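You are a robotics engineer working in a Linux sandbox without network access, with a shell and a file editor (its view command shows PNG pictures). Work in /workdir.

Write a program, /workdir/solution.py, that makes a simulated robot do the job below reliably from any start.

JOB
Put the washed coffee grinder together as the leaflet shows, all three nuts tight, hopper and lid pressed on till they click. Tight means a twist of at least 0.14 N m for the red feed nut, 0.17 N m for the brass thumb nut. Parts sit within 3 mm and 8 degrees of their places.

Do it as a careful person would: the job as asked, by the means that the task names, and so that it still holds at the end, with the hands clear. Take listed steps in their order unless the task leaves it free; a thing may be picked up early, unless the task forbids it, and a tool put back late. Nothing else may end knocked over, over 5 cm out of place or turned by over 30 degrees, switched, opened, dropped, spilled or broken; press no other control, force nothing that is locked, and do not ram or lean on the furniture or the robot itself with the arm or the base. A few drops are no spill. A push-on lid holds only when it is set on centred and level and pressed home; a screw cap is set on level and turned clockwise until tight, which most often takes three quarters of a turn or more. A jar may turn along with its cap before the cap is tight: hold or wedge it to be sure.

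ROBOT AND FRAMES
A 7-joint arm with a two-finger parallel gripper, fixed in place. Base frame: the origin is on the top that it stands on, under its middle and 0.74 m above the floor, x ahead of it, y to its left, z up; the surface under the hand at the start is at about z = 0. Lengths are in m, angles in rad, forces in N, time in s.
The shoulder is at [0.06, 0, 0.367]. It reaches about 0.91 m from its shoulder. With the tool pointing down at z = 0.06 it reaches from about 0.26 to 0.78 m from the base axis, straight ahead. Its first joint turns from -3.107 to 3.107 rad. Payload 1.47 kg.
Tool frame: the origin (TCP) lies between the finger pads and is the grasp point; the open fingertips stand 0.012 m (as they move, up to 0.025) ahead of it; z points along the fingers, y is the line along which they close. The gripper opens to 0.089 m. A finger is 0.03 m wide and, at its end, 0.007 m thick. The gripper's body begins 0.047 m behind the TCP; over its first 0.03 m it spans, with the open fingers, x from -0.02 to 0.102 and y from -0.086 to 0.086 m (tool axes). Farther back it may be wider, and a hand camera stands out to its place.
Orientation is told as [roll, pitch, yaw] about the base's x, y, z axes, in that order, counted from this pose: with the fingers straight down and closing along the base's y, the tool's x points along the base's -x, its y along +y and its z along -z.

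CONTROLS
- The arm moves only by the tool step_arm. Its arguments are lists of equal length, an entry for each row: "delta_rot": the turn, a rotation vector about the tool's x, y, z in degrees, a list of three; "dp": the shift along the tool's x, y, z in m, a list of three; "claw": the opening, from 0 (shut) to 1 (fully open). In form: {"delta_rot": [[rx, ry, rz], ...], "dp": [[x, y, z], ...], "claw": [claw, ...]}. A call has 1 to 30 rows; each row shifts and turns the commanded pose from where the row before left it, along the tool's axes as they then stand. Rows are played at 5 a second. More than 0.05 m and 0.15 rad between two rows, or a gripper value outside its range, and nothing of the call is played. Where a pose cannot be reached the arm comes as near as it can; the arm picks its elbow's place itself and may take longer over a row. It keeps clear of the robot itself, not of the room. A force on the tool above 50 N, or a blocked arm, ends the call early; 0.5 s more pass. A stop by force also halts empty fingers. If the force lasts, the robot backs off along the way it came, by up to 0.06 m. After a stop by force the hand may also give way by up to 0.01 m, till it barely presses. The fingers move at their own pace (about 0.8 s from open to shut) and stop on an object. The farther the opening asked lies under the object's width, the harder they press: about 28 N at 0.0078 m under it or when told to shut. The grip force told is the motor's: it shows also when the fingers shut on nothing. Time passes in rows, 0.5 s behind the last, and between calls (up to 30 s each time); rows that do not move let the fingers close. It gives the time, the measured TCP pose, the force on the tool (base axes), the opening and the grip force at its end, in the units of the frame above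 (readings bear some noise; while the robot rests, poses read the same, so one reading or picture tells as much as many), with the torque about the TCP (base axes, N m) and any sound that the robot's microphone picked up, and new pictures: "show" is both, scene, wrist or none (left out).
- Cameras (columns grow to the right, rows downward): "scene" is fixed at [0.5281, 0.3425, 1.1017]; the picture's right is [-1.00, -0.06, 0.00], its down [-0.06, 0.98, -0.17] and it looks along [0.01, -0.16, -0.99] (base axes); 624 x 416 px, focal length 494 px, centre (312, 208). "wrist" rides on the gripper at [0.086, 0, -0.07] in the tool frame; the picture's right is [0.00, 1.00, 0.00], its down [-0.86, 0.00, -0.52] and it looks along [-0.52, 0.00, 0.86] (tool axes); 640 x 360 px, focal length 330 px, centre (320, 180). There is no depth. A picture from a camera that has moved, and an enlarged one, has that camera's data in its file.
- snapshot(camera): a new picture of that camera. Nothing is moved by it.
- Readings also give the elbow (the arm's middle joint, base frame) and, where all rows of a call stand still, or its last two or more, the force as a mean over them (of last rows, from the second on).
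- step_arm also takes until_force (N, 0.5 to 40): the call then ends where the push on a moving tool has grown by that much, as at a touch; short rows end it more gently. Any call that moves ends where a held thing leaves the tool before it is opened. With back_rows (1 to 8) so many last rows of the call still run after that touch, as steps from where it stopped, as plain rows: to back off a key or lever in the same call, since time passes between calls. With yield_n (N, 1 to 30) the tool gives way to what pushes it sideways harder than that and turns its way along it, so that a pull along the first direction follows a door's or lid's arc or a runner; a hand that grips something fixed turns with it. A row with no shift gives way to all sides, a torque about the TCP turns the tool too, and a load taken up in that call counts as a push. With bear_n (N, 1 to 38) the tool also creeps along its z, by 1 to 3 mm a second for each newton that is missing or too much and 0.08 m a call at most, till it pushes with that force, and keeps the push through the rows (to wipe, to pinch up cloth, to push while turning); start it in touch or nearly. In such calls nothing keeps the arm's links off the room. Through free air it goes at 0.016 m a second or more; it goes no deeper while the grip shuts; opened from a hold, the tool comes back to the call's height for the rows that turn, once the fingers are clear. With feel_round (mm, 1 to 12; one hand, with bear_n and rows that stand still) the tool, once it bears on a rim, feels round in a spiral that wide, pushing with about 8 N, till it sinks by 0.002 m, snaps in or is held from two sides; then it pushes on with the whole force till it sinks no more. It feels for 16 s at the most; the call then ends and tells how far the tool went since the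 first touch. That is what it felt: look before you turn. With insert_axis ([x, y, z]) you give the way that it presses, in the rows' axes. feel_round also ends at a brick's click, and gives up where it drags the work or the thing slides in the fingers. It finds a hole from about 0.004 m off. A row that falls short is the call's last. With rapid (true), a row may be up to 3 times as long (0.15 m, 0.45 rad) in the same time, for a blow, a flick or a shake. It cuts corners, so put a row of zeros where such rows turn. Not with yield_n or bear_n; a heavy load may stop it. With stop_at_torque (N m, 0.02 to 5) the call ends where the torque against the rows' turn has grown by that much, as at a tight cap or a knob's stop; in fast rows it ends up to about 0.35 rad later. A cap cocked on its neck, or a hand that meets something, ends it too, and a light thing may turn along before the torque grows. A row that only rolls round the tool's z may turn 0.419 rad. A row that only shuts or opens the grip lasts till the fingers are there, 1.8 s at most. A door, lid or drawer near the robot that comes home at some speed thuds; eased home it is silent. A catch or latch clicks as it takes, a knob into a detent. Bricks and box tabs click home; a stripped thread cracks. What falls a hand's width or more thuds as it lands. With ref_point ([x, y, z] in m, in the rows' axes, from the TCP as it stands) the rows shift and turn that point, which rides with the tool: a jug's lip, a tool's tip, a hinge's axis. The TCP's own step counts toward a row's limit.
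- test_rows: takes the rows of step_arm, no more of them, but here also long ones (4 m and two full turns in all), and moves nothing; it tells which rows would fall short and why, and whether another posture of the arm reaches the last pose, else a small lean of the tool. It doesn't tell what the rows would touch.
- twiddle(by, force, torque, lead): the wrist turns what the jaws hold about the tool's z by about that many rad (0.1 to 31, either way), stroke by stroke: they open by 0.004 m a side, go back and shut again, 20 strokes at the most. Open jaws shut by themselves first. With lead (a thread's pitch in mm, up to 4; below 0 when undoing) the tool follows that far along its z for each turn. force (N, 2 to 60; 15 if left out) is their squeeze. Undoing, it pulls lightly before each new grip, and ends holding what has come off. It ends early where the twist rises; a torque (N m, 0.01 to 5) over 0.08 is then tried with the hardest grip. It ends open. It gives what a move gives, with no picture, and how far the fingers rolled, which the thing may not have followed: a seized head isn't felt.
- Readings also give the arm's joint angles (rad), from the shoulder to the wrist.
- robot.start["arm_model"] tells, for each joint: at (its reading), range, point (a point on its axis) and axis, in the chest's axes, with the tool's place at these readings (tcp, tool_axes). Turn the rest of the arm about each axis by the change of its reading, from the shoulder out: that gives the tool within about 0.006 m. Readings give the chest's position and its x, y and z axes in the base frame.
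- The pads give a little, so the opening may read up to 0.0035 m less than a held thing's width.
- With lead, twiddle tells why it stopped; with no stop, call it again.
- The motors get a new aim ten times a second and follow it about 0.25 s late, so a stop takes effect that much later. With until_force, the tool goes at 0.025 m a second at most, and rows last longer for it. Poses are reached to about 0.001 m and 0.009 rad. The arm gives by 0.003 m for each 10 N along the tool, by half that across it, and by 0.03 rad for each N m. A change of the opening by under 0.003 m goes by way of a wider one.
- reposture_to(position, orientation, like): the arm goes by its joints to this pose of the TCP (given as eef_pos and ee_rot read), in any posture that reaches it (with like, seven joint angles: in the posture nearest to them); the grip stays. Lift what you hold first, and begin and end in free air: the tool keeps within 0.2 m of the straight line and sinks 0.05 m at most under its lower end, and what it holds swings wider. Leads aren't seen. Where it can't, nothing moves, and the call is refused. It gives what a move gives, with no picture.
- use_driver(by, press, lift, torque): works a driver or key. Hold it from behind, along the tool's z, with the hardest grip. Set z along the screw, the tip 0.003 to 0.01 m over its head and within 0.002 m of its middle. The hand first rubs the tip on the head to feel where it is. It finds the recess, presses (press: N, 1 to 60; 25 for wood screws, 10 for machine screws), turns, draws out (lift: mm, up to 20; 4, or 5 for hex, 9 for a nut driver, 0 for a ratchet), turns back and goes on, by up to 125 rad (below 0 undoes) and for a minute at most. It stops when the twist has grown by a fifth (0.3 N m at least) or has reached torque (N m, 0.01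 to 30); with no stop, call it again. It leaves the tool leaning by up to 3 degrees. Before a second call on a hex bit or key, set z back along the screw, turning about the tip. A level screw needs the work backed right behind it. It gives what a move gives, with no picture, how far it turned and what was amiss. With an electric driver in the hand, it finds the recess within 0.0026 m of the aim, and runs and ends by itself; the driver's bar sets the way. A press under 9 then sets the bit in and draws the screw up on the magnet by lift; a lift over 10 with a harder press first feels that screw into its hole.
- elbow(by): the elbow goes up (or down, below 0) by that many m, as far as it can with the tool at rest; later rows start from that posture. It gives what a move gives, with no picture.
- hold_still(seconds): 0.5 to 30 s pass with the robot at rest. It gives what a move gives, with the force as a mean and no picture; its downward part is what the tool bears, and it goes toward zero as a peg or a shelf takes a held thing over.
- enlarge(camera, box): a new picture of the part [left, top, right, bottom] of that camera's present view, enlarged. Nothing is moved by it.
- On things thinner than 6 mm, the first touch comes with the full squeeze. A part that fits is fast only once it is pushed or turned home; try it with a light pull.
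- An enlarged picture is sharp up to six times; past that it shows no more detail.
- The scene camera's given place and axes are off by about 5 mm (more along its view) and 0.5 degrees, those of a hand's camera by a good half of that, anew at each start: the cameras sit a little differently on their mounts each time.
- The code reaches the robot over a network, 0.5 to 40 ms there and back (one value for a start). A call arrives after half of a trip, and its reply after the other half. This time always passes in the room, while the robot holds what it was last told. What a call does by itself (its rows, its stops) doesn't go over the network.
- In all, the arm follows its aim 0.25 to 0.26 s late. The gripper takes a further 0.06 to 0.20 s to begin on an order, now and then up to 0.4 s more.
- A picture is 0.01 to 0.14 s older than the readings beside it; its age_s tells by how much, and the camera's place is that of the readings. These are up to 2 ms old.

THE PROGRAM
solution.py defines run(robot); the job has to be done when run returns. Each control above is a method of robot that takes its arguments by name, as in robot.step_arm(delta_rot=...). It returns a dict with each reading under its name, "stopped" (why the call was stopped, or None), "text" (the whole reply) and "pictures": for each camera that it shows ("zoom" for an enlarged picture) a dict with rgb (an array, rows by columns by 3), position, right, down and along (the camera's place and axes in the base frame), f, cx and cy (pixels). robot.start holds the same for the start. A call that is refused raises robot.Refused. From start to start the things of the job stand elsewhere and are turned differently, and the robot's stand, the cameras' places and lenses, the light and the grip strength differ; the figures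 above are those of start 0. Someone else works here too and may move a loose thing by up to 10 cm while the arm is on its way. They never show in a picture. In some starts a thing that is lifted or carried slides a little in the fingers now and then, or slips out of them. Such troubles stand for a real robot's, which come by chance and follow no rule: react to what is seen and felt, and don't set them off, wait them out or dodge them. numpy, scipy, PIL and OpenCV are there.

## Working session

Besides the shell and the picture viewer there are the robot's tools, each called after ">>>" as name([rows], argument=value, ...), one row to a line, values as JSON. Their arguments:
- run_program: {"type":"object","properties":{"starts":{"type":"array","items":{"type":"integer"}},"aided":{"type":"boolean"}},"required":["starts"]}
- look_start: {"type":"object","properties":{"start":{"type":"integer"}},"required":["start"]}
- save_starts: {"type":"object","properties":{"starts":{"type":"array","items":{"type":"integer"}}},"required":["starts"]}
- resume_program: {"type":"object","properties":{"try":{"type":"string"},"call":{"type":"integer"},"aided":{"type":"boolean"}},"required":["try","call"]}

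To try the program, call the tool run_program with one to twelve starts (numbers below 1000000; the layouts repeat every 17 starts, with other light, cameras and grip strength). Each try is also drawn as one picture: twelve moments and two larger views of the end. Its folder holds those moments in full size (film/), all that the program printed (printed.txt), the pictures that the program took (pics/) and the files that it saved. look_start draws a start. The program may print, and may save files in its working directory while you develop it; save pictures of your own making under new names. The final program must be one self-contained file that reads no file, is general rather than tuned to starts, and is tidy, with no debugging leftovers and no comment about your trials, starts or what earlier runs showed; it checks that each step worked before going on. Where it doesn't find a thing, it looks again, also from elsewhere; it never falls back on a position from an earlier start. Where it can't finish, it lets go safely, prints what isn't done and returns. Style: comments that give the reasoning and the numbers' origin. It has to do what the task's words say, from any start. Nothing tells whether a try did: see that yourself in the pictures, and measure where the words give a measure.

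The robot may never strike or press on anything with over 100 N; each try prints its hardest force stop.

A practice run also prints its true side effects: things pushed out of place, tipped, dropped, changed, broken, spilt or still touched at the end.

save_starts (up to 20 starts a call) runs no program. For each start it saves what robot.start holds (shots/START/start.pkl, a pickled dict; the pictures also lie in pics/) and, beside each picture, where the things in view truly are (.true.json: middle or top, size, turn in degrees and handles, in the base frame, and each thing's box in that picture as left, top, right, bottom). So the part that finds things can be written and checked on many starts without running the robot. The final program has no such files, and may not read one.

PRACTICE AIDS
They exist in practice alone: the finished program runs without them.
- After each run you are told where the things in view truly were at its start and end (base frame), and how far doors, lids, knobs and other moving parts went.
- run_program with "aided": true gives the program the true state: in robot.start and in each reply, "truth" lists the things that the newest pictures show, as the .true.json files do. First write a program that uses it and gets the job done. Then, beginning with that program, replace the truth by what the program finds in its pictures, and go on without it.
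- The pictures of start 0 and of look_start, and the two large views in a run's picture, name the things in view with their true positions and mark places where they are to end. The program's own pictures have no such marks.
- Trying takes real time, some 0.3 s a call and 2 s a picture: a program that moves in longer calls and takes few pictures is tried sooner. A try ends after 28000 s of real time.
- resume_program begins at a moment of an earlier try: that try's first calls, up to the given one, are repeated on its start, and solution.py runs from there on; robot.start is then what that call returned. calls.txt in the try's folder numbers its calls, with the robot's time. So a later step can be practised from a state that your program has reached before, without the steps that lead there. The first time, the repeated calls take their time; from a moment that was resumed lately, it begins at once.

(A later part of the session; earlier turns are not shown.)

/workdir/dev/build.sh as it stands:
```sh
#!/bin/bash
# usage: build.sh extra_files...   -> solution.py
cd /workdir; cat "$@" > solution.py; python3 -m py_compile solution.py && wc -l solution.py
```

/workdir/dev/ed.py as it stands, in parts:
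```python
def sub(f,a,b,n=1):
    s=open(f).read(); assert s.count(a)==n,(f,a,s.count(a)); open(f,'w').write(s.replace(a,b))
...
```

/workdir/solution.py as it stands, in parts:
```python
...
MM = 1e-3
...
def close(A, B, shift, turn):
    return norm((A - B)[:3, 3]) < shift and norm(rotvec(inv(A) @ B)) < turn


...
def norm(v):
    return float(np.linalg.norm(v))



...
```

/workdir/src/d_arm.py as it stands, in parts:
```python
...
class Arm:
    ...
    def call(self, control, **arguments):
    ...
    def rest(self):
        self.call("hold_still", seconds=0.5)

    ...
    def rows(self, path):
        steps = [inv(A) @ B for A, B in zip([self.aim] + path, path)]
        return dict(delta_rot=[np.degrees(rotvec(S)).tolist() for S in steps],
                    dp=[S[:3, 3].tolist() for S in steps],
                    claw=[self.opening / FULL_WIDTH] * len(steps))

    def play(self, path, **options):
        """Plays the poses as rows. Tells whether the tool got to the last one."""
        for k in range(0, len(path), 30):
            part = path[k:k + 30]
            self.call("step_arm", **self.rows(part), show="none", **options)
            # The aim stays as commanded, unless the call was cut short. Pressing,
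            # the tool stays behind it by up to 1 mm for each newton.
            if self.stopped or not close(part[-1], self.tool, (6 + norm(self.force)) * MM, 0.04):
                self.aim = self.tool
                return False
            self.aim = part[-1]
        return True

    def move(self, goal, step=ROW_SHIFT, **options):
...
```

```bash
cd /workdir; cat src/k_fit.py; cat dev/dbg.py; cat dev/ev.sh dev/lg.sh
```

```text
# ---------------------------------------------------------------- fitting

PITCH = 1.25  # mm; the threads are M8
THREAD = 7.5 * MM  # how high over its seat a nut rests on its thread's start
TIGHT = 0.22  # N m: the 0.14 and 0.17 asked for, and the wrist's noise of 0.02 on top
SEATED = 2 * MM  # the job allows 3 mm, and a picture tells a height to about 1 mm
ATTEMPTS = 10
# Radii and angles of a spiral with 0.6 mm between its steps and between its
# turns, which is less than the holes' play, out to 2.6 mm.
SPIRAL = [(0.6 * MM * np.sqrt(k / np.pi), 2 * np.sqrt(k * np.pi)) for k in range(60)]
GIVE = 0.15 * MM  # by which the arm yields sideways to each newton


class Assembly(Handling):
    """Fits the parts one by one."""

    def goal_for(self, place, over=0.0):
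        """The tool pose that has the held part that high over its place."""
        return shifted(self.base @ place @ inv(self.held.pose), UP * over)

    def placing(self, seat):
        # The grasp was chosen with room to spare, but no part lies quite as planned.
        place = self.best_placing(self.held, seat, least=-0.5 * MM)
        if place is None:
            raise Trouble("it cannot go on from this grip")
        return place

    def bring(self, seat):
        """Brings the held part just over its stud, shaft or socket. Returns its place."""
        kind, arm = self.held.kind, self.arm
        over = max(kind.entry + 0.025, BASE.height + 0.015 - seat[2, 3])
        place = self.placing(seat)
        self.go(self.goal_for(place, over), then=self.goal_for(place))
        if not self.base_stayed():
            self.measure_base()
            place = self.placing(seat)
            self.go(self.goal_for(place, over), then=self.goal_for(place))
        arm.move(self.goal_for(place, kind.entry + 0.025), step=0.02)
        before = self.held.pose
        if not self.look_in_hand():
            raise Trouble("it does not lie in the fingers as it did")
        if not close(before, self.held.pose, 2 * MM, 0.04):
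            place = self.placing(seat)
            self.go(self.goal_for(place, kind.entry + 0.025))
        arm.move(self.goal_for(place, kind.entry + 2 * MM), step=0.01)
        arm.settle(self.goal_for(place, kind.entry + 2 * MM))
        return place

    def feel_for_hole(self):
        """Rubs the held part round in a spiral till it sinks; tells whether it did.
        The spiral gives way to side pushes of over 3 N, as 5 N shift the base."""
        arm, part = self.arm, self.arm.tool @ self.held.pose
        middle = pose(part[:3, 3] + (arm.aim - arm.tool)[:3, 3])
        grip, level = inv(middle) @ arm.aim, arm.tool[2, 3]
        for radius, angle in SPIRAL:
            # A part that is not round also rocks, by as much at 70 mm from its axis.
            rock = radius / 0.07 * np.sin(1.7 * angle) * (self.held.kind.period > 0)
            goal = middle @ flat(radius * np.cos(angle), radius * np.sin(angle), rock) @ grip
            arm.play([at_height(goal, arm.tool[2, 3] - 2.2 * MM)] * 3)  # some 5 N
            push, twist = arm.force * [1, 1, 0], arm.torque[2]
            if arm.tool[2, 3] < level - 1.2 * MM:  # a rim gives by 0.5 mm at the most
                arm.move(shifted(arm.aim, GIVE * push))
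                return True
            middle = shifted(middle, 1.5 * GIVE * push * max(1 - 3 / max(norm(push), 1e-6), 0))
            middle = middle @ flat(0, 0, 0.05 * (twist - np.clip(twist, -0.15, 0.15)))
        arm.move(at_height(middle @ grip, level))
        return False

    def slide_on(self, place):
        """Lowers the held part with a light push, to its place, its thread or its
        catch. The studs have a shoulder to stick on, besides their ends. Tells
        whether it went on freely."""
        arm, shape = self.arm, self.held.kind.shape
        goal = self.goal_for(place, THREAD * (shape in THREADED))[2, 3]
        if shape is LID:
            # Its tapered plug falls into place from here, with no push on the hopper.
            arm.lower(goal + 2.5 * MM, force=2, step=MM)
            return True
        for attempt in range(8):
            arm.lower(goal - 4 * MM, force=6)
            self.feel_grip()
            short = arm.tool[2, 3] - goal
            if short < (4 * MM if shape in CLICKING else 1.5 * MM):
                return attempt == 0
            if not self.feel_for_hole():
                break
        # Up to 7 mm may be a slide in the fingers; the picture afterwards tells.
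        if short > 7 * MM:
            raise Trouble("it sticks %.0f mm short of its place" % (short / MM))
        return False

    def press_home(self):
        """Presses the hopper's rim or the lid's knob with the fingertips till it
        clicks, or with 25 N. Let go, the part is free to snap down."""
        arm, part = self.arm, self.fitted[-1]
        opening = 46 * MM * (part.kind.shape is HOPPER)  # the tips are 7 mm thick
        top = part.kind.shape.height + tip_reach(opening)
        touch = hand(apply(self.base @ part.pose, (0, 0, top)), stance(self.base)[0])
        over, near = shifted(touch, 0.025 * UP), shifted(touch, 6 * MM * UP)
        arm.grip(opening)
        self.go(over)
        arm.move(near, step=5 * MM)
        arm.settle(near)
        snaps = arm.heard.count("snap")
        arm.lower(touch[2, 3] - 0.01, force=1.5, step=0.5 * MM)
        # 3 N sideways on the knob pop the hopper's catch. Held back, the tool creeps
        # outward by 0.45 of that, so it is aimed inward and gives way to the rest.
        way, aims = -UP - 0.45 * rot(UP * stance(touch)[0])[:, 0], [arm.aim]
        while arm.heard.count("snap") == snaps and arm.force[2] < 25 and len(aims) < 40:
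            aims.append(shifted(arm.aim, 0.6 * MM * way + GIVE * arm.force * [1, 1, 0]))
            arm.play(aims[-1:] * 3)
        arm.play(aims[::-1] + straight(aims[0], at_height(aims[0], over[2, 3])))

    def reseat_hopper(self):
        """A push on the lid does not latch the hopper under it, so that is lifted
        by its wall and set home anew. 24 mm over its foot, the fingertips leave
        the pads clear of the lid's rim."""
        arm, hopper = self.arm, self.fitted[-2]
        width = hopper.kind.grips[0].width
        over_foot = 24 * MM + tip_reach(width)
        grasp = hand(apply(self.base @ hopper.pose, (0, 0, over_foot)), stance(self.base)[0])
        over = shifted(grasp, HOVER * UP)
        arm.opening = width + SPARE
        self.go(over)
        arm.settle(over)
        if not arm.lower(grasp[2, 3], force=3, step=4 * MM):
            arm.settle(grasp)
            arm.grip(width - SQUEEZE)
            arm.move(shifted(arm.aim, 0.02 * UP), step=4 * MM)
            arm.lower(grasp[2, 3] - 6 * MM, force=6)
            arm.grip(width + LOOSE)
        arm.move(at_height(arm.aim, over[2, 3]), step=0.02)

    def latch(self, shape):
        """Sees to it that the part's catch holds, and any under it."""
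        needed = CLICKING.index(shape) + 1
        if self.arm.catches() < needed:
            self.press_home()
        if self.arm.catches() < needed and shape is LID:
            self.reseat_hopper()
        if self.arm.catches() < needed:
            raise Trouble("it has not clicked home")

    def see_on_seat(self, kind, place):
        """The pose of the part on its stud, shaft or socket, at whatever height;
        None if it is not there."""
        shape, goal = kind.shape, self.base @ place
        give = [0.5 * MM, 0.5 * MM, 1.5 * MM, 0.01, 0.01, 0.05 * (kind.period > 0)]
        pictures = [self.eyes.hand_view(apply(goal, shape.points))]
        guesses = [shifted(goal, UP * z * MM) for z in (0, 4, 8)]
        T, share = best_fit(shape, guesses, pictures, give, blockers=self.grinder())
        if share < 0.65:
            middle = apply(goal, shape.weight) + UP * kind.entry / 2
            pictures = self.close_ups(middle, max(shape.radius, (kind.entry + shape.height) / 2))
            guesses = [shifted(goal, UP * z) for z in np.arange(0, kind.entry, 3 * MM)]
            T, share = best_fit(shape, guesses, pictures, give, blockers=self.grinder())
        return T if share > SURE else None

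    def confirm(self, kind, place):
        """Notes the part as fitted if it is seen on its seat, its thread or its catch."""
        allowed = SEATED + THREAD * (kind.shape in THREADED) + 3 * MM * (kind.shape in CLICKING)
        T = self.see_on_seat(kind, place)
        if T is None:
            self.measure_base()  # it may have been pushed
            T = self.see_on_seat(kind, place)
        if T is None:
            self.lost[kind] = (self.base @ place)[:3, 3]
            raise Trouble("it is not to be seen on its seat")
        if T[2, 3] - place[2, 3] > allowed:
            self.loose.append(Thing(kind, T))
            raise Trouble("it sits %.0f mm too high" % ((T - place)[2, 3] / MM))
        self.fitted.append(Thing(kind, at_height(place, T[2, 3])))

    def rise_over(self, kind, place):
        """Straight up, till the fingertips are clear of the part and the studs."""
        top = max(place[2, 3] + kind.shape.height + THREAD, BASE.height * (kind.shape is SLEEVE))
        self.arm.move(at_height(self.arm.aim, top + 0.042), step=0.02)

    def put_on(self, kind, seat):
        self.fetch(kind, seat)
        place = self.bring(seat)
        freely = self.slide_on(place)
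        self.release(LOOSE)
        self.rise_over(kind, place)
        self.confirm(kind, place)
        if not freely:
            self.measure_base()

    def recover(self, kind, seat):
        """After a trouble: gets the hand clear and empty, and finds what fell."""
        arm, held = self.arm, self.held
        if held is None:
            return
        where = arm.tool @ held.pose
        with contextlib.suppress(Slipped):
            arm.grip(held.grip.width - SQUEEZE)  # a stop may have halted the fingers
        if arm.width > arm.opening + 3 * MM:
            if apart(where, self.base) < 0.1:
                arm.move(at_height(arm.aim, max(arm.aim[2, 3], 0.2)), step=5 * MM, until_force=15)
            return self.set_down(held.kind.seats[0])
        self.held, self.lost[held.kind] = None, where[:3, 3]
        if held.kind is kind and apart(where, self.base @ seat) < 0.03:
            self.confirm(kind, seat)  # it may have fallen into place
        else:
            self.look_for(held.kind)

    def screw_down(self, nut):
        """One go at a nut that sits on its thread. Tells whether the twist rose."""
        arm, grip, seat = self.arm, nut.kind.grips[0], nut.kind.seats[0]
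        over_foot = grip.tips + tip_reach(grip.width)
        goal = hand(apply(self.base @ nut.pose, (0, 0, over_foot)), stance(self.base)[0])
        arm.opening = grip.width + SPARE
        self.go(shifted(goal, 0.025 * UP))
        arm.settle(shifted(goal, 0.025 * UP))
        if arm.lower(goal[2, 3], step=4 * MM):
            raise Trouble("the fingers met something on the way down")
        arm.settle(goal)
        joint = arm.joints[6]
        # The hand follows the thread whether the nut does or not, so it ends
        # before the fingertips reach what the nut sits on.
        while (left := arm.tool[2, 3] - (seat[2, 3] + over_foot - 3 * MM)) > 0.3 * MM:
            arm.special("twiddle", by=min(WHOLE * left / MM / PITCH, 30), torque=TIGHT, lead=PITCH)
            if arm.stopped or arm.reply["fingers rolled"] < 1:
                break
        tight = "torque asked for" in arm.stopped
        arm.opening = arm.width
        self.rise_over(nut.kind, nut.pose)
        arm.unwind(joint)
        return tight

    def tighten(self):
        """Screws the last fitted nut down till it is tight on its seat."""
        for _ in range(4):
            nut = self.fitted[-1]
            seat = at_height(nut.pose, nut.kind.seats[0][2, 3])
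            tight = self.screw_down(nut)
            self.fitted.pop()
            self.confirm(nut.kind, seat)
            if tight and self.fitted[-1].pose[2, 3] - seat[2, 3] < SEATED:
                return
        raise Trouble("it does not get tight on its seat")

    def fit_part(self, kind, seat):
        count = len(self.fitted)
        for attempt in range(ATTEMPTS):
            try:
                if attempt:
                    self.recover(kind, seat)
                if len(self.fitted) == count:
                    self.put_on(kind, seat)
                if kind.shape in THREADED:
                    self.tighten()
                if kind.shape in CLICKING:
                    self.latch(kind.shape)
                return
            except Trouble as trouble:
                print("%s: %s" % (kind.name, trouble))
        raise Trouble("the %s would not go on" % kind.name)

    def leave(self):
        """Lets go of anything held and takes the hand well clear."""
        try:
            if self.held:
                self.recover(self.held.kind, self.held.kind.seats[0])
        finally:
            if self.held:
                self.put_down(0, steady=False)  # on whatever is under it
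            self.go(from_stance([stance(self.arm.aim)[0], 0.31, HIGH, 0, 0, 0]))


def run(robot):
    job = Assembly(robot)
    steps = [(kind, seat) for kind in STEPS for seat in kind.seats]
    try:
        job.unfold()
        job.survey()
        job.calibrate()
        while steps:
            job.fit_part(*steps[0])
            print("fitted: %s" % steps.pop(0)[0].name)
    except Trouble as trouble:
        print("stopped: %s" % trouble)
    try:
        job.leave()
    except Trouble as trouble:
        print("while leaving: %s" % trouble)
    if steps:
        print("not done: %s" % ", ".join(kind.name for kind, _ in steps))
    else:
        print("the grinder is assembled")

# ---- dev only
import pickle,time,os,sys,builtins
_LOG=open('log.txt','w'); _T0=time.time()
def print(*a,**k): builtins.print(*a,file=_LOG,flush=True)
np.set_printoptions(precision=2,suppress=True,linewidth=200,legacy="1.25")
_fit=fit; _best=best_fit; _N=[0]; _Q=[0]
def P6(T): return '%s r%s'%(T[:3,3]*1e3,np.degrees(rotvec(T)))
def overlay(pic,shape,T,bl,name):
    im=cv2.resize(pic.rgb,None,fx=1.5,fy=1.5,interpolation=cv2.INTER_CUBIC); im=(255*(im/255.)**0.75).astype('u1')
    _,uv,_=pic.trace(T,unblocked_edges(shape,T,pic.eye,[*bl,*pic.in_front]))
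    for u in (uv+.5)*1.5-.5: cv2.circle(im,(int(u[0]*16),int(u[1]*16)),12,(0,255,0),-1,cv2.LINE_AA,4)
    cv2.imwrite(name,im[...,::-1],[1,88])
def _rep(who,shape,T,r,pictures,frame,blockers):
    _N[0]+=1; d=inv(frame if frame is not None else pose(T[:3,3])); D=d@r[0]@inv(T)@inv(d)
    print('   fit%d %s share %.2f delta %s'%(_N[0],who,r[1],P6(D)), 'tilt %.0f'%np.degrees(tilt_of(r[0])) if who=='examine' else '')
    for k,p in enumerate(pictures[-2:] if who in('examine','see_on_seat') else pictures[-1:]): overlay(p,shape,r[0],blockers,'fit%03d%s.jpg'%(_N[0],'b'*k))
def fit(shape,T,pictures,give,frame=None,blockers=(),*a,**k):
    r=_fit(shape,T,pictures,give,frame,blockers,*a,**k)
    who=sys._getframe(1).f_code.co_name
    if who not in('try_kind','find_leaflet','<genexpr>','measure','fit_mount'): _rep(who,shape,T,r,pictures,frame,blockers)
    return r
def best_fit(shape,guesses,pictures,give,**o):
    r=_best(shape,guesses,pictures,give,**o)
    if pictures and sys._getframe(1).f_code.co_name!='fit_in_hand': _rep(sys._getframe(1).f_code.co_name,shape,guesses[0],r,pictures,o.get('frame'),o.get('blockers',()))
    return r
def st(a,tag=''):
    print('  ',tag,'t%.0f'%a.reply['time_s'],'wall %.0f'%(time.time()-_T0),'#%d'%NCALL[0],'p',a.tool[:3,3]*1e3,'err',(a.tool-a.aim)[:3,3]*1e3,'w %.1f'%(a.width*1e3),'F',np.array(a.reply['force']),'tw %.1f lean %.1f q7 %.1f'%(stance(a.tool)[3],stance(a.tool)[5],a.joints[6]))
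_note=Arm.note
KNOWN={'time_s','eef_pos','ee_rot','force','wrist_torque','width','gripper_force','joint angles','elbow','chest position','chest axes','stopped','text','pictures','truth','arm_model'}
NCALL=[0]
def note(self,r):
    x={k:v for k,v in r.items() if k not in KNOWN and 'mean' not in k and 'joints allow' not in k and 'stopped in' not in k}
    if (r.get('stopped') and 'as much as was asked' not in r['stopped']) or x: print('     > t%.1f'%r['time_s'],'z %.1f'%(r['eef_pos'][2]*1e3),'w %.1f'%(r['width']*1e3),(r.get('stopped') or '').replace('the force on the tool changed by as much as was asked; the commanded pose now lies on the row\'s line, as far along as the tool got','touch'),x or '')
    return _note(self,r)
Arm.note=note
class Counted:
    def __init__(s,r): s._r=r
    def __getattr__(s,n):
        v=getattr(s._r,n)
        if n in('start','Refused'): return v
        def f(**k): NCALL[0]+=1; return v(**k)
        return f
def _wrap(cls,name,after):
    f=getattr(cls,name)
    def g(self,*a,**k):
        r=f(self,*a,**k); after(self,r,*a); return r
    setattr(cls,name,g)
def _part(j,tag):
    a=j.arm; print('   %s t%.0f'%(tag,a.reply['time_s']),P6(inv(j.base)@a.tool@j.held.pose),'F',np.array(a.reply['force']))
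_wrap(Workplace,'survey',lambda j,r:(st(j.arm,'survey'),print('   base',P6(j.base),'parts',len(j.loose))))
_wrap(Workplace,'calibrate',lambda j,r:(st(j.arm,'calibrated'),print('   base',P6(j.base),'mount',P6(inv(j.eyes.told)@j.eyes.mount),j.eyes.scene_error*1e3)))
_lih=Handling.look_in_hand
def _l(self):
    b=self.held.pose; r=_lih(self); print('   in hand',r,'moved',P6(pose((self.held.pose-b)[:3,3],(self.held.pose@inv(b))[:3,:3]))); return r
Handling.look_in_hand=_l
_wrap(Handling,'pick',lambda j,r,*a:st(j.arm,'picked '+a[0].kind.name))
_wrap(Handling,'set_down',lambda j,r,*a:st(j.arm,'set down tilt %.0f'%np.degrees(tilt_of(j.loose[-1].pose))))
_wrap(Assembly,'bring',lambda j,r,*a:_part(j,'over'))
_wrap(Assembly,'put_on',lambda j,r,*a:st(j.arm,'put on'))
_wrap(Assembly,'tighten',lambda j,r,*a:st(j.arm,'tight'))
_init=Workplace.__init__; JOB=[]
def _i(self,robot): _init(self,Counted(robot)); JOB.append(self)
Workplace.__init__=_i
_wrap(Arm,'lower',lambda a,r,*k:JOB[0].held and JOB[0].base is not None and apart(a.tool,JOB[0].base)<.12 and _part(JOB[0],'lowered'))
_rec=Assembly.recover
def _r(self,*a): st(self.arm,'recover'); return _rec(self,*a)
Assembly.recover=_r
_wrap(Assembly,'press_home',lambda j,r,*a:st(j.arm,'pressed'))
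_wrap(Workplace,'measure_base',lambda j,r,*a:print('   base now',P6(j.base)))
_wrap(Arm,'swing_elbow',lambda a,r,s:print('   swung to %.2f: %.2f room %.0f'%(s,a.joints[2],1e3*JOB[0].arm_room([a.joints])),'err',(a.tool-_AIM[0])[:3,3]*1e3))
_se=Arm.swing_elbow; _AIM=[0]
def _s(a,s): _AIM[0]=a.aim; return _se(a,s)
Arm.swing_elbow=_s
_wrap(Workplace,'calibrate',lambda j,r:print('   wall',[(round(np.degrees(yaw_of(b.frame)),1),round(b.distance(np.zeros((1,3)))[0],3)) for b in j.walls()],'leaflet %.2f'%j.leaflet_score,P6(j.leaflet)))
_ffh=Assembly.feel_for_hole
def _f(self):
    a=self.arm; tr=[]; pl=a.play
    def play(*k,**o):
        r=pl(*k,**o); T=inv(self.base)@a.tool@self.held.pose; tr.append('(%.1f,%.1f,%.1f|%.0f,%.0f,%.0f|%.2f)'%(*T[:3,3]*1e3,*(self.base[:3,:3].T@a.force),a.torque[2])); return r
    a.play=play
    try: r=_ffh(self)
    finally: del a.play
    print('   spiral',r,len(tr),' '.join(tr)); return r
Assembly.feel_for_hole=_f
_MIN=[1.0]; _n2=Arm.note
def note2(self,r):
    _n2(self,r)
    if JOB and JOB[0].leaflet is not None and len(JOB[0].table):
        room=JOB[0].arm_room([self.joints])
        if room<min(_MIN[0]-.003,.03): _MIN[0]=room; print('   ARM ROOM %.0f'%(room*1e3),'#%d'%NCALL[0],self.joints)
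Arm.note=note2
_ma=Eyes.mask_arm
def _m(self,p):
    _ma(self,p); im=p.rgb.copy(); im[p.hidden>0,1]//=2; cv2.imwrite('mask%03d.jpg'%NCALL[0],cv2.resize(im,None,fx=.4,fy=.4,interpolation=cv2.INTER_AREA)[...,::-1])
Eyes.mask_arm=_m
_ti=Workplace.take_in
def _t(self,*a,**k):
    before={id(t):t.pose for t in self.loose}; r=_ti(self,*a,**k)
    for t in self.loose:
        if id(t) in before and apart(before[id(t)],t.pose)>.015: print('   MOVED',t.kind.name,before[id(t)][:2,3]*1e3,'->',t.pose[:2,3]*1e3,'#%d'%NCALL[0])
    return r
Workplace.take_in=_t
_ph=Assembly.press_home
def _p(self):
    a=self.arm; tr=[]; pl=a.play
    def play(*k,**o):
        h=a.heard; r=pl(*k,**o); T=inv(self.base)@a.tool; tr.append('(%.1f,%.1f,%.1f|%.1f,%.1f,%.1f%s)'%(*T[:3,3]*1e3,*(self.base[:3,:3].T@a.force),' '+a.heard if a.heard!=h else '')); return r
    a.play=play
    try: _ph(self)
    finally: del a.play; print('   press',' '.join(tr[2:]))
Assembly.press_home=_p
_ho=Handling.holds
def _h(self,held):
    r=_ho(self,held)
    if not r: print('   width %.1f for %.1f'%(self.arm.width*1e3,held.grip.width*1e3))
    return r
Handling.holds=_h
#!/bin/bash
# events of runs
for d in "$@"; do echo "== $d  spirals $(grep -c spiral $d/log.txt) tight $(grep -c 'torque asked' $d/log.txt) sounds $(grep -o "heard': '[a-z, ]*" $d/log.txt | cut -c10- | tr '\n' ';')"; dev/lg.sh $d 140 | grep -v "spiral True\|base now\|^   survey\|^   wall\|^   base \|calibrated\|swung\|^   press\|heard\|recover\|set down tilt 0\|is assembled"; done
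#!/bin/bash
# condensed log
grep -v "fit_mount\|hardest press\|stops so far\|^   fit[0-9]\|^   lowered\|^   over\|^   put on\|^fitted\|^   picked\|^   tight\|fingers rolled" $1/log.txt | awk '/in hand True/{split($0,a,/[][]/); n=split(a[2],v," "); m=0; for(i=1;i<=n;i++){x=v[i]<0?-v[i]:v[i]; if(x>m)m=x}; if(m<0.8)next} {print}' | cut -c1-${2:-170}
```

```bash
cd /workdir; ls runs | tr '\n' ' '; echo; for f in runs/*/log.txt; do if grep -q "left the tool\|no longer hold" $f; then echo "== $f"; grep -B3 -A4 "left the tool\|no longer hold" $f | grep -v "^   fit[0-9]" | cut -c1-200; fi; done | head -150
```

```text
002_start9 003_start0 004_start0 005_start15 005_start6 006_start0 006_start15 006_start6 007_start0 008_start1 008_start10 008_start11 008_start12 008_start13 008_start14 008_start16 008_start2 008_start3 008_start4 008_start7 008_start8 009_start0 010_start0 011_start0 012_start0 013_start0 013_start4 014_start0 014_start12 014_start4 015_start12 015_start4 016_start12 017_start12 018_start0 019_start12 020_start0 020_start12 020_start5 020_start8 021_start8 022_start4 022_start8 023_start0 023_start23 023_start25 023_start29 024_start25 025_start23 026_start1 026_start2 026_start29 026_start3 027_start10 027_start11 027_start13 027_start7 028_start14 028_start15 028_start16 028_start9 029_start7 030_start101 030_start102 030_start104 030_start106 030_start107 030_start110 030_start114 030_start116 
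== runs/013_start0/log.txt
   picked t157 p [614.8 178.   78.8] err [-0.04  0.65  1.16] w 30.5 F [-0.1 -0.8 -0.1] elbow z 0.53 off -0.11 tw -0.0 q7 0.5
   in hand [ 0.2  0.  25.6] r[173.19 -48.44   0.44]
     > t159 z 142.6 w 18.4 stopped in row 7: the held thing left the tool; the commanded pose is now the measured one 
== runs/020_start0/log.txt
throat plate: the base is not to be seen near where it was
   recover t937 wall 1360 #640 p [392.1   8.7 339.3] err [0.72 0.16 0.87] w 43.9 F [-0.4  0.  -0.6] tw -1.3 lean 0.0 q7 1.5
     > t945.0 z 99.8 w 30.9 stopped in row 15: the held thing left the tool; the commanded pose is now the measured one {'heard': 'thud'}
throat plate: it has slipped out of the fingers
   recover t945 wall 1372 #646 p [592.2  15.4  99.8] err [0. 0. 0.] w 30.9 F [-2.6  0.3 -3.3] tw 0.0 lean -0.0 q7 -0.3
== runs/020_start5/log.txt
   put on t622 wall 912 #394 p [ 402.  -267.1  188.6] err [-1.17 -1.45  1.3 ] w 48.8 F [ 0.1 -0.5  0.6] tw 0.4 lean -0.0 q7 -0.5
fitted: throat plate
     > t641.3 z 123.3 w 12.4 stopped in row 5: the held thing left the tool; the commanded pose is now the measured one 
brass thumb nut: it has slipped out of the fingers
   recover t641 wall 927 #409 p [ 442.2 -114.4  123.3] err [0. 0. 0.] w 12.4 F [-0.6 -1.  -0.3] tw 0.0 lean 0.0 q7 -0.1
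   picked brass thumb nut t677 wall 953 #433 p [430.6 -91.3 118.2] err [-0.33  0.83  1.28] w 24.4 F [ 0.   1.3 -0.4] tw -1.5 lean 1.1 q7 2.8
--
   picked brass thumb nut t773 wall 1030 #490 p [ 435.3 -101.6  122. ] err [-0.14  0.92  1.11] w 24.3 F [-0.1  0.2  0. ] tw 0.1 lean 0.0 q7 0.7
     > t775.5 z 187.0 w 13.0 stopped in row 9: the held thing left the tool; the commanded pose is now the measured one {'heard': 'thud'}
brass thumb nut: it has slipped out of the fingers
   recover t776 wall 1032 #491 p [ 453.9 -232.4  187. ] err [0. 0. 0.] w 13.0 F [-0.6 -1.9  0.4] tw 0.0 lean -0.0 q7 0.6
== runs/023_start0/log.txt
   picked throat plate t695 wall 1008 #433 p [681.7   7.7 125.8] err [0.57 0.96 3.22] w 43.8 F [-0.2  0.9  0.1] tw 0.1 lean 0.0 q7 -0.1
     > t696.8 z 156.9 w 30.4 stopped in row 4: the held thing left the tool; the commanded pose is now the measured one {'heard': 'thud'}
throat plate: it has slipped out of the fingers
   recover t697 wall 1010 #434 p [671.1  14.2 156.9] err [0. 0. 0.] w 30.4 F [0.1 1.2 0.6] tw 0.0 lean 0.0 q7 -0.1
== runs/023_start25/log.txt
grounds sweeper: the fingers no longer hold it
   recover t166 wall 195 #116 p [ 745.6 -198.2  128.7] err [ 1.76 -0.85  1.72] w 8.6 F [0.8 0.1 0.2] tw -0.0 lean 0.0 q7 -0.0
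     > t166.2 z 128.9 w 8.6 stopped in row 1: the held thing left the tool; the commanded pose is now the measured one 
grounds sweeper: it has slipped out of the fingers
   recover t166 wall 196 #117 p [ 745.8 -197.7  128.9] err [0. 0. 0.] w 8.6 F [ 0.1  0.6 -0.7] tw -0.0 lean 0.0 q7 -0.0
--
   picked cone burr t280 wall 348 #205 p [ 519.  -401.5  119.6] err [ 0.51 -1.25  1.46] w 30.7 F [ 0.9 -0.3 -1.1] tw 1.1 lean -0.0 q7 -1.1
     > t281.5 z 195.0 w 18.7 stopped in row 7: the held thing left the tool; the commanded pose is now the measured one {'heard': 'thud'}
cone burr: it has slipped out of the fingers
   recover t282 wall 351 #206 p [ 492.5 -329.5  195. ] err [0. 0. 0.] w 18.7 F [1.3 0.9 1.1] tw 0.7 lean 0.0 q7 -0.8
   picked cone burr t321 wall 402 #236 p [ 498.2 -306.6  119.2] err [0.69 1.94 1.06] w 30.9 F [ 0.2 -0.6 -0.8] tw -1.4 lean 0.0 q7 1.1
     > t323.6 z 194.4 w 18.8 stopped in row 8: the held thing left the tool; the commanded pose is now the measured one {'heard': 'thud'}
cone burr: it has slipped out of the fingers
   recover t324 wall 405 #237 p [ 462.2 -253.3  194.4] err [0. 0. 0.] w 18.8 F [-1.   0.2  0. ] tw -1.0 lean 0.0 q7 0.9
   swung to 0.50: 0.48 room 128 err [-0.4 -0.2  0. ]
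--
     > t889.1 z 119.5 w 45.1 stopped in row 5: the held thing left the tool; the commanded pose is now the measured one 
burr carrier: it has slipped out of the fingers
   recover t889 wall 1232 #579 p [ 624.1 -131.   119.5] err [0. 0. 0.] w 45.1 F [-1.   0.5  0.6] tw 0.8 lean 0.0 q7 -0.7
--
   picked bean hopper t1598 wall 2226 #915 p [261.  147.4 154.8] err [-1.31 -0.45  1.22] w 56.1 F [-0.8  0.2 -0.3] tw -0.1 lean -0.0 q7 -0.1
     > t1601.8 z 216.2 w 44.1 stopped in row 12: the held thing left the tool; the commanded pose is now the measured one {'heard': 'thud'}
bean hopper: it has slipped out of the fingers
   recover t1602 wall 2229 #916 p [401.3 -53.3 216.2] err [0. 0. 0.] w 44.1 F [-0.5  0.1  0. ] tw -0.1 lean -0.0 q7 0.0
bean hopper: the bean hopper is nowhere to be seen
== runs/026_start1/log.txt
   width 45.4 for 57.5
burr carrier: the fingers no longer hold it
   recover t529 wall 453 #320 p [ 567.8 -366.3  118.7] err [-0.24  0.24 -0.63] w 45.4 F [0.8 1.1 0.1] tw -1.2 lean -0.0 q7 1.1
     > t530.0 z 118.6 w 45.4 stopped in row 2: the held thing left the tool; the commanded pose is now the measured one 
--
     > t648.3 z 128.6 w 33.1 stopped in row 5: the held thing left the tool; the commanded pose is now the measured one 
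ring burr: it has slipped out of the fingers
   recover t648 wall 575 #412 p [ 655.9 -446.8  128.6] err [0. 0. 0.] w 33.1 F [-0.2  1.   0.5] tw -0.1 lean 0.4 q7 0.4
   swung to -0.75: -0.74 room 214 err [-0.05 -0.35 -0.09]
== runs/027_start11/log.txt
     > t556.4 z 121.6 w 45.9 stopped in row 6: the held thing left the tool; the commanded pose is now the measured one 
burr carrier: it has slipped out of the fingers
   recover t556 wall 516 #327 p [ 687.1 -414.   121.6] err [0. 0. 0.] w 45.9 F [ 0.2 -0.2 -0.1] tw -0.8 lean 0.5 q7 1.0
     > t557.1 z 121.5 w 45.9 stopped in row 1: the held thing left the tool; the commanded pose is now the measured one 
== runs/028_start14/log.txt
   picked cone burr t157 wall 134 #124 p [ 531.6 -128.4  117.5] err [-0.58 -0.05 -0.64] w 30.0 F [ 0.1  0.2 -0.3] tw 0.1 lean 0.0 q7 0.1
     > t158.6 z 163.8 w 18.9 stopped in row 3: the held thing left the tool; the commanded pose is now the measured one 
cone burr: it has slipped out of the fingers
   recover t159 wall 134 #125 p [ 534.8 -128.2  163.8] err [0. 0. 0.] w 18.9 F [ 0.7 -0.8  0.8] tw 0.1 lean 0.0 q7 0.1
== runs/028_start15/log.txt
   width 15.6 for 27.6
grounds chute: the fingers no longer hold it
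   recover t78 wall 71 #65 p [433.3  16.9 138.7] err [1.66 1.15 0.54] w 15.6 F [ 0.5  0.  -0.4] tw 0.7 lean -0.1 q7 -0.5
     > t78.8 z 138.2 w 15.6 stopped in row 1: the held thing left the tool; the commanded pose is now the measured one 
   swung to 0.00: 0.03 room 219 err [-0.4  0.1 -0.2]
== runs/028_start9/log.txt
   picked cone burr t162 wall 132 #128 p [ 600.4 -380.8  116.7] err [-0.92 -0.65 -1.44] w 29.9 F [ 0.6  0.3 -0.3] tw 0.1 lean 0.0 q7 -0.2
     > t163.3 z 179.7 w 18.7 stopped in row 3: the held thing left the tool; the commanded pose is now the measured one 
cone burr: it has slipped out of the fingers
   recover t163 wall 133 #129 p [ 603.  -383.2  179.7] err [0. 0. 0.] w 18.7 F [0.4 0.1 1.8] tw 0.1 lean 0.0 q7 -0.2
== runs/030_start101/log.txt
   picked grounds chute t84 wall 90 #63 p [303.8 196.8 138.8] err [-0.56 -0.81 -1.87] w 28.1 F [-0.4 -0.2 -0.2] tw -0.9 lean 0.4 q7 2.0
     > t85.7 z 199.7 w 15.9 stopped in row 7: the held thing left the tool; the commanded pose is now the measured one {'heard': 'thud'}
grounds chute: it has slipped out of the fingers
   recover t86 wall 92 #64 p [327.1 200.6 199.7] err [0. 0. 0.] w 15.9 F [0.5 0.2 0.1] tw -0.6 lean 0.4 q7 1.3
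   swung to 0.50: 0.51 room 229 err [-0.1  0.2  0. ]
   swung to 0.50: 0.49 room 228 err [ 0.05 -0.07 -0.14]
--
   width 45.2 for 57.5
burr carrier: the fingers no longer hold it
   recover t588 wall 533 #370 p [716.3 182.1 120.7] err [ 0.33 -1.03  1.37] w 45.2 F [-0.5  0.1  0. ] tw -0.1 lean 0.0 q7 -0.0
     > t588.9 z 120.5 w 45.2 stopped in row 1: the held thing left the tool; the commanded pose is now the measured one 
--
     > t767.0 z 119.8 w 12.2 stopped in row 5: the held thing left the tool; the commanded pose is now the measured one 
brass thumb nut: it has slipped out of the fingers
   recover t767 wall 690 #512 p [409.5 225.9 119.8] err [0. 0. 0.] w 12.2 F [-0.3  0.8  0.6] tw 1.3 lean -0.0 q7 -1.2
== runs/030_start104/log.txt
   picked red feed nut t202 wall 193 #156 p [ 663.9 -221.7  121.7] err [-0.43 -0.35  0.73] w 21.7 F [0.4 0.7 0.8] tw 0.4 lean 0.0 q7 -0.3
     > t204.8 z 182.2 w 9.5 stopped in row 14: the held thing left the tool; the commanded pose is now the measured one {'heard': 'thud'}
red feed nut: it has slipped out of the fingers
   recover t205 wall 196 #157 p [ 345.6 -271.   182.2] err [0. 0. 0.] w 9.5 F [-0.3 -0.1 -0.6] tw -0.0 lean 0.0 q7 0.0
--
   width 12.6 for 24.8
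brass thumb nut: the fingers no longer hold it
   recover t839 wall 776 #546 p [381.5 -99.3 121.9] err [-0.86  0.49  1.01] w 12.6 F [-0.3  0.1  0.3] tw -0.5 lean 0.0 q7 0.5
     > t839.8 z 122.0 w 12.6 stopped in row 1: the held thing left the tool; the commanded pose is now the measured one 
== runs/030_start106/log.txt
     > t82.0 z 137.1 w 27.6  {'heard': 'thud'}
   picked grounds chute t82 wall 89 #63 p [245.8 196.7 137.1] err [-3.92 -1.53  0.31] w 27.6 F [-0.1  0.1 -0.2] tw 0.3 lean -0.0 q7 -0.6
   width 15.8 for 27.6
grounds chute: the fingers no longer hold it
   recover t83 wall 90 #65 p [246.  196.6 136.8] err [-3.72 -1.63  0.01] w 15.8 F [ 0.8  0.1 -1.1] tw 0.3 lean -0.0 q7 -0.6
     > t83.7 z 136.8 w 15.8 stopped in row 1: the held thing left the tool; the commanded pose is now the measured one 
   swung to -0.25: -0.21 room 54 err [-0.14 -0.36 -0.1 ]
--
   width 35.9 for 45.0
ring burr: the fingers no longer hold it
   recover t651 wall 596 #402 p [ 469.9 -326.4  128.1] err [0.53 2.89 0.78] w 35.9 F [ 0.5  0.8 -0.8] tw -0.1 lean -0.0 q7 0.1
     > t652.3 z 128.9 w 32.3 stopped in row 3: the held thing left the tool; the commanded pose is now the measured one 
```

```bash
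cd /workdir; grep -B8 -A6 "fell short" runs/030_start116/log.txt | cut -c1-220; head -5 runs/030_start116/calls.txt
```

```text
   fit51 fit_base share 0.73 delta [ 0.04 -0.08 -0.  ] r[-0.   -0.    0.03] 
   fit52 fit_in_hand share 0.77 delta [-0.01 -0.    0.01] r[ 0.03  0.05 -0.  ] 
   in hand True moved [ 0.01 -0.03  0.04] r[ 0.06  0.12 -0.  ]
   over t542 [ 60.28   0.35 137.68] r[ -0.16  -0.28 -60.13] F [-0.7  0.3  0.2]
   lowered t550 [60.03 -0.48 70.68] r[ -0.21   0.24 -60.07] F [1.5 0.5 1.1]
   fit53 see_on_seat share 0.90 delta [ 0.02 -0.22  1.58] r[0.33 0.48 0.  ] 
   put on t554 wall 526 #334 p [ 444.4 -274.   176.5] err [ 0.03  0.08 -1.7 ] w 23.7 F [-0.4 -0.5  0. ] tw 0.2 lean -0.0 q7 -0.1
fitted: spacer sleeve
burr carrier: the hand did not get there: it fell short
   recover t558 wall 528 #336 p [ 662.6 -341.8  125.9] err [0. 0. 0.] w 69.1 F [ 0.1 -0.3  2.5] tw 0.6 lean 0.0 q7 -0.5
   fit54 measure share 0.77 delta [ 0.02 -0.02  0.  ] r[ 0.  0. -0.] 
   fit55 measure share 0.77 delta [9.03 8.98 0.  ] r[ 0.    0.   -0.01] 
   fit56 measure share 0.75 delta [-0.  0.  0.] r[0. 0. 0.] 
   fit57 fit_in_hand share 0.74 delta [ 0.08 -0.03  0.07] r[0.1  0.17 0.  ] 
   picked burr carrier t576 wall 544 #353 p [ 655.8 -339.7  117.5] err [-0.83  0.49 -1.83] w 56.9 F [ 0.   0.9 -1.6] tw 0.6 lean 0.0 q7 -0.6
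1 0.7 s step_arm
2 4.3 s reposture_to
3 4.3 s snapshot
4 4.8 s enlarge
5 4.9 s enlarge
```

```bash
cd /workdir; grep -H "MOVED\|no longer where\|nowhere\|not done\|stopped:" runs/0{2,3}*/log.txt | cut -c1-200; echo; tail -30 runs/023_start25/log.txt | cut -c1-200; grep "^   base " runs/023_start25/log.txt
```

```text
runs/020_start0/log.txt:stopped: the throat plate would not go on
runs/020_start0/log.txt:not done: throat plate, brass thumb nut, brass thumb nut, orange scale ring, bean hopper, grinder lid
runs/020_start12/log.txt:stopped: the brass thumb nut would not go on
runs/020_start12/log.txt:not done: brass thumb nut, brass thumb nut, orange scale ring, bean hopper, grinder lid
runs/020_start5/log.txt:stopped: the grinder lid would not go on
runs/020_start5/log.txt:not done: grinder lid
runs/020_start8/log.txt:grounds chute: it is no longer where it was
runs/020_start8/log.txt:grounds chute: it is no longer where it was
runs/020_start8/log.txt:grounds chute: it is no longer where it was
runs/020_start8/log.txt:grounds chute: it is no longer where it was
runs/020_start8/log.txt:grounds chute: it is no longer where it was
runs/020_start8/log.txt:grounds chute: it is no longer where it was
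runs/020_start8/log.txt:grounds chute: it is no longer where it was
runs/020_start8/log.txt:grounds chute: it is no longer where it was
runs/020_start8/log.txt:stopped: the grounds chute would not go on
runs/020_start8/log.txt:not done: grounds chute, grounds sweeper, cone burr, red feed nut, spacer sleeve, spacer sleeve, burr carrier, ring burr, throat plate, brass thumb nut, brass thumb nut, orange
runs/023_start23/log.txt:grounds chute: it is no longer where it was
runs/023_start23/log.txt:bean hopper: it is no longer where it was
runs/023_start25/log.txt:bean hopper: the bean hopper is nowhere to be seen
runs/023_start25/log.txt:bean hopper: the bean hopper is nowhere to be seen
runs/023_start25/log.txt:bean hopper: the bean hopper is nowhere to be seen
runs/023_start25/log.txt:bean hopper: the bean hopper is nowhere to be seen
runs/023_start25/log.txt:bean hopper: the bean hopper is nowhere to be seen
runs/023_start25/log.txt:bean hopper: the bean hopper is nowhere to be seen
runs/023_start25/log.txt:bean hopper: the bean hopper is nowhere to be seen
runs/023_start29/log.txt:stopped: the views of the base do not agree
runs/023_start29/log.txt:not done: grounds chute, grounds sweeper, cone burr, red feed nut, spacer sleeve, spacer sleeve, burr carrier, ring burr, throat plate, brass thumb nut, brass thumb nut, orang
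runs/026_start29/log.txt:   MOVED burr carrier [ 592.53 -178.35] -> [ 546.24 -196.88] #350
runs/028_start16/log.txt:stopped: the spacer sleeve would not go on
runs/028_start16/log.txt:not done: spacer sleeve, burr carrier, ring burr, throat plate, brass thumb nut, brass thumb nut, orange scale ring, bean hopper, grinder lid

   set down tilt 0 t2588 wall 3413 #1952 p [340.9 170.6 143.5] err [-0.34 -0.43 -0.1 ] w 68.5 F [ 0.1 -0.4  0.5] tw 2.2 lean 1.2 q7 -2.9
   fit132 measure share 0.95 delta [ 0.02  0.03 -0.  ] r[ 0. -0. -0.] 
   fit133 measure share 0.77 delta [-0.01  0.1  -0.  ] r[ 0. -0. -0.] 
   fit134 fit_in_hand share 0.81 delta [-0.04  0.01  0.04] r[-0.01  0.   -0.  ] 
   picked bean hopper t2612 wall 3429 #1969 p [327.7 177.3 154.1] err [0.1  0.62 0.52] w 55.7 F [ 0.4  0.  -0.3] tw 0.1 lean -0.0 q7 -0.2
   fit135 fit_base share 0.69 delta [ 0.34  0.65 -0.  ] r[-0.   -0.   -0.16] 
   fit136 fit_in_hand share 0.82 delta [ 0.01  0.   -0.01] r[-0.01  0.   -0.  ] 
   in hand True moved [ 0.01  0.   -0.03] r[-0.03  0.02  0.  ]
   over t2621 [ -0.04   0.5  140.99] r[  -0.05    0.31 -164.95] F [ 0.5 -0.4 -0.5]
     > t2623.5 z 190.1 w 55.7 stopped in row 8: touch {'heard': 'snap'}
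   lowered t2624 [  0.13   0.31 127.89] r[   0.07    0.2  -164.89] F [-0.5  0.7 -1.4]
   fit137 see_on_seat share 0.94 delta [ 0.01 -0.34 -1.17] r[-0.22 -0.29  0.  ] 
   put on t2627 wall 3445 #1983 p [ 397.4 -187.2  246.6] err [-1.13 -3.98  0.6 ] w 61.9 F [ 0.  -0.6  0.1] tw 0.1 lean 0.0 q7 -0.1
fitted: bean hopper
   fit138 measure share 0.96 delta [-0.41 -0.04 -0.  ] r[-0. -0. -0.] 
   fit139 measure share 0.92 delta [ 0.18 -0.01 -0.  ] r[-0. -0. -0.] 
   fit140 fit_in_hand share 0.84 delta [-0.05  0.01  0.07] r[0.01 0.57 0.  ] 
   picked grinder lid t2646 wall 3461 #1998 p [465.9   2.6 130.2] err [ 2.43 -1.58 -0.3 ] w 18.6 F [-0.1 -1.3 -0.4] tw -0.0 lean -0.0 q7 0.1
   fit141 fit_base share 0.86 delta [ 0.32  0.18 -0.  ] r[-0.    0.   -0.12] 
   fit142 fit_in_hand share 0.91 delta [-0.05  0.01  0.09] r[-0.02 -0.07  0.  ] 
   in hand True moved [-0.18  0.09  0.25] r[-0.03 -0.11  0.  ]
   over t2655 [  0.18  -0.1  199.06] r[  -0.     -0.16 -134.86] F [-0.4  0.2 -1.1]
   lowered t2657 [ -0.17  -0.09 190.06] r[  -0.14   -0.22 -134.97] F [-0.5  0.2  0.9]
   fit143 see_on_seat share 0.94 delta [-0.02 -0.41  0.32] r[-0.22 -0.29  0.  ] 
   put on t2661 wall 3476 #2012 p [ 398.4 -185.5  264.6] err [ 0.73 -0.09 -0.4 ] w 24.8 F [-0.2  0.6  0.6] tw -0.1 lean -0.0 q7 0.1
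     > t2675.9 z 239.8 w 0.0 stopped in row 8: touch {'heard': 'snap, pop'}
   pressed t2677 wall 3492 #2021 p [ 399.9 -184.4  265.8] err [1.96 0.59 0.72] w 0.0 F [-0.5 -0.7  0.9] tw -0.0 lean -0.0 q7 0.0
fitted: grinder lid
   PULL free=False dz 1.2 
the grinder is assembled
   base [ 404.78 -171.86   -0.  ] r[  0.    -0.   102.96] parts 14
   base [ 397.87 -184.37    0.  ] r[  0.     0.   103.32] mount [ 0.17  1.26 -0.28] r[ 0.04  0.33 -0.15] [ 6.91 12.5  -0.  ]
   base now [ 397.86 -184.66    0.  ] r[  0.     0.   103.28]
   base now [ 397.65 -184.92   -0.  ] r[  0.    0.  103.2]
   base now [ 397.94 -184.99   -0.  ] r[  0.     0.   103.25]
```

```bash
cd /workdir; ls runs/030_start104 | head -30; ls runs/030_start104/pics | wc -l; cat runs/030_start104/printed.txt | head; du -sh runs; df -h /workdir | tail -1; nproc
```

```text
calls.txt
film
film.png
fit001.jpg
fit002.jpg
fit003.jpg
fit004.jpg
fit005.jpg
fit006.jpg
fit007.jpg
fit008.jpg
fit009.jpg
fit010.jpg
fit011.jpg
fit012.jpg
fit013.jpg
fit014.jpg
fit015.jpg
fit016.jpg
fit017.jpg
fit018.jpg
fit019.jpg
fit020.jpg
fit021.jpg
fit022.jpg
fit023.jpg
fit024.jpg
fit025.jpg
fit026.jpg
fit027.jpg
292
1.9G	runs
/dev/vda        252G  3.4G   78G   5% /
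2
```

```bash
cd /workdir; cat dev/ed.py; python3 - <<'EOF'
exec(open('/workdir/dev/ed.py').read())
sub('src/d_arm.py','''    def play(self, path, **options):
        """Plays the poses as rows. Tells whether the tool got to the last one."""
        for k in range(0, len(path), 30):
            part = path[k:k + 30]
            self.call("step_arm", **self.rows(part), show="none", **options)
            # The aim stays as commanded, unless the call was cut short. Pressing,
            # the tool stays behind it by up to 1 mm for each newton.
            if self.stopped or not close(part[-1], self.tool, (6 + norm(self.force)) * MM, 0.04):
                self.aim = self.tool
                return False
            self.aim = part[-1]
        return True
''','''    def is_at(self, goal):
        # Pressing, the tool stays behind its aim by up to 1 mm for each newton.
        return close(goal, self.tool, (6 + norm(self.force)) * MM, 0.04)

    def play(self, path, **options):
        """Plays the poses as rows. Tells whether the tool got to the last one."""
        for k in range(0, len(path), 30):
            part = path[k:k + 30]
            self.call("step_arm", **self.rows(part), show="none", **options)
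            if not self.stopped and not self.is_at(part[-1]):
                self.rest()  # it may only be late
            # The aim stays as commanded, unless the call was cut short.
            if self.stopped or not self.is_at(part[-1]):
                self.aim = self.tool
                return False
            self.aim = part[-1]
        return True
''')
EOF
dev/build.sh src/*.py dev/dbg.py; grep -n "is_at" solution.py
```

```text
def sub(f,a,b,n=1):
    s=open(f).read(); assert s.count(a)==n,(f,a,s.count(a)); open(f,'w').write(s.replace(a,b))
def between(f,a,b,new):
    s=open(f).read(); i=s.index(a); j=s.index(b,i) if b else len(s); open(f,'w').write(s[:i]+new+s[j:])
2351 solution.py
578:    def is_at(self, goal):
587:            if not self.stopped and not self.is_at(part[-1]):
590:            if self.stopped or not self.is_at(part[-1]):
```

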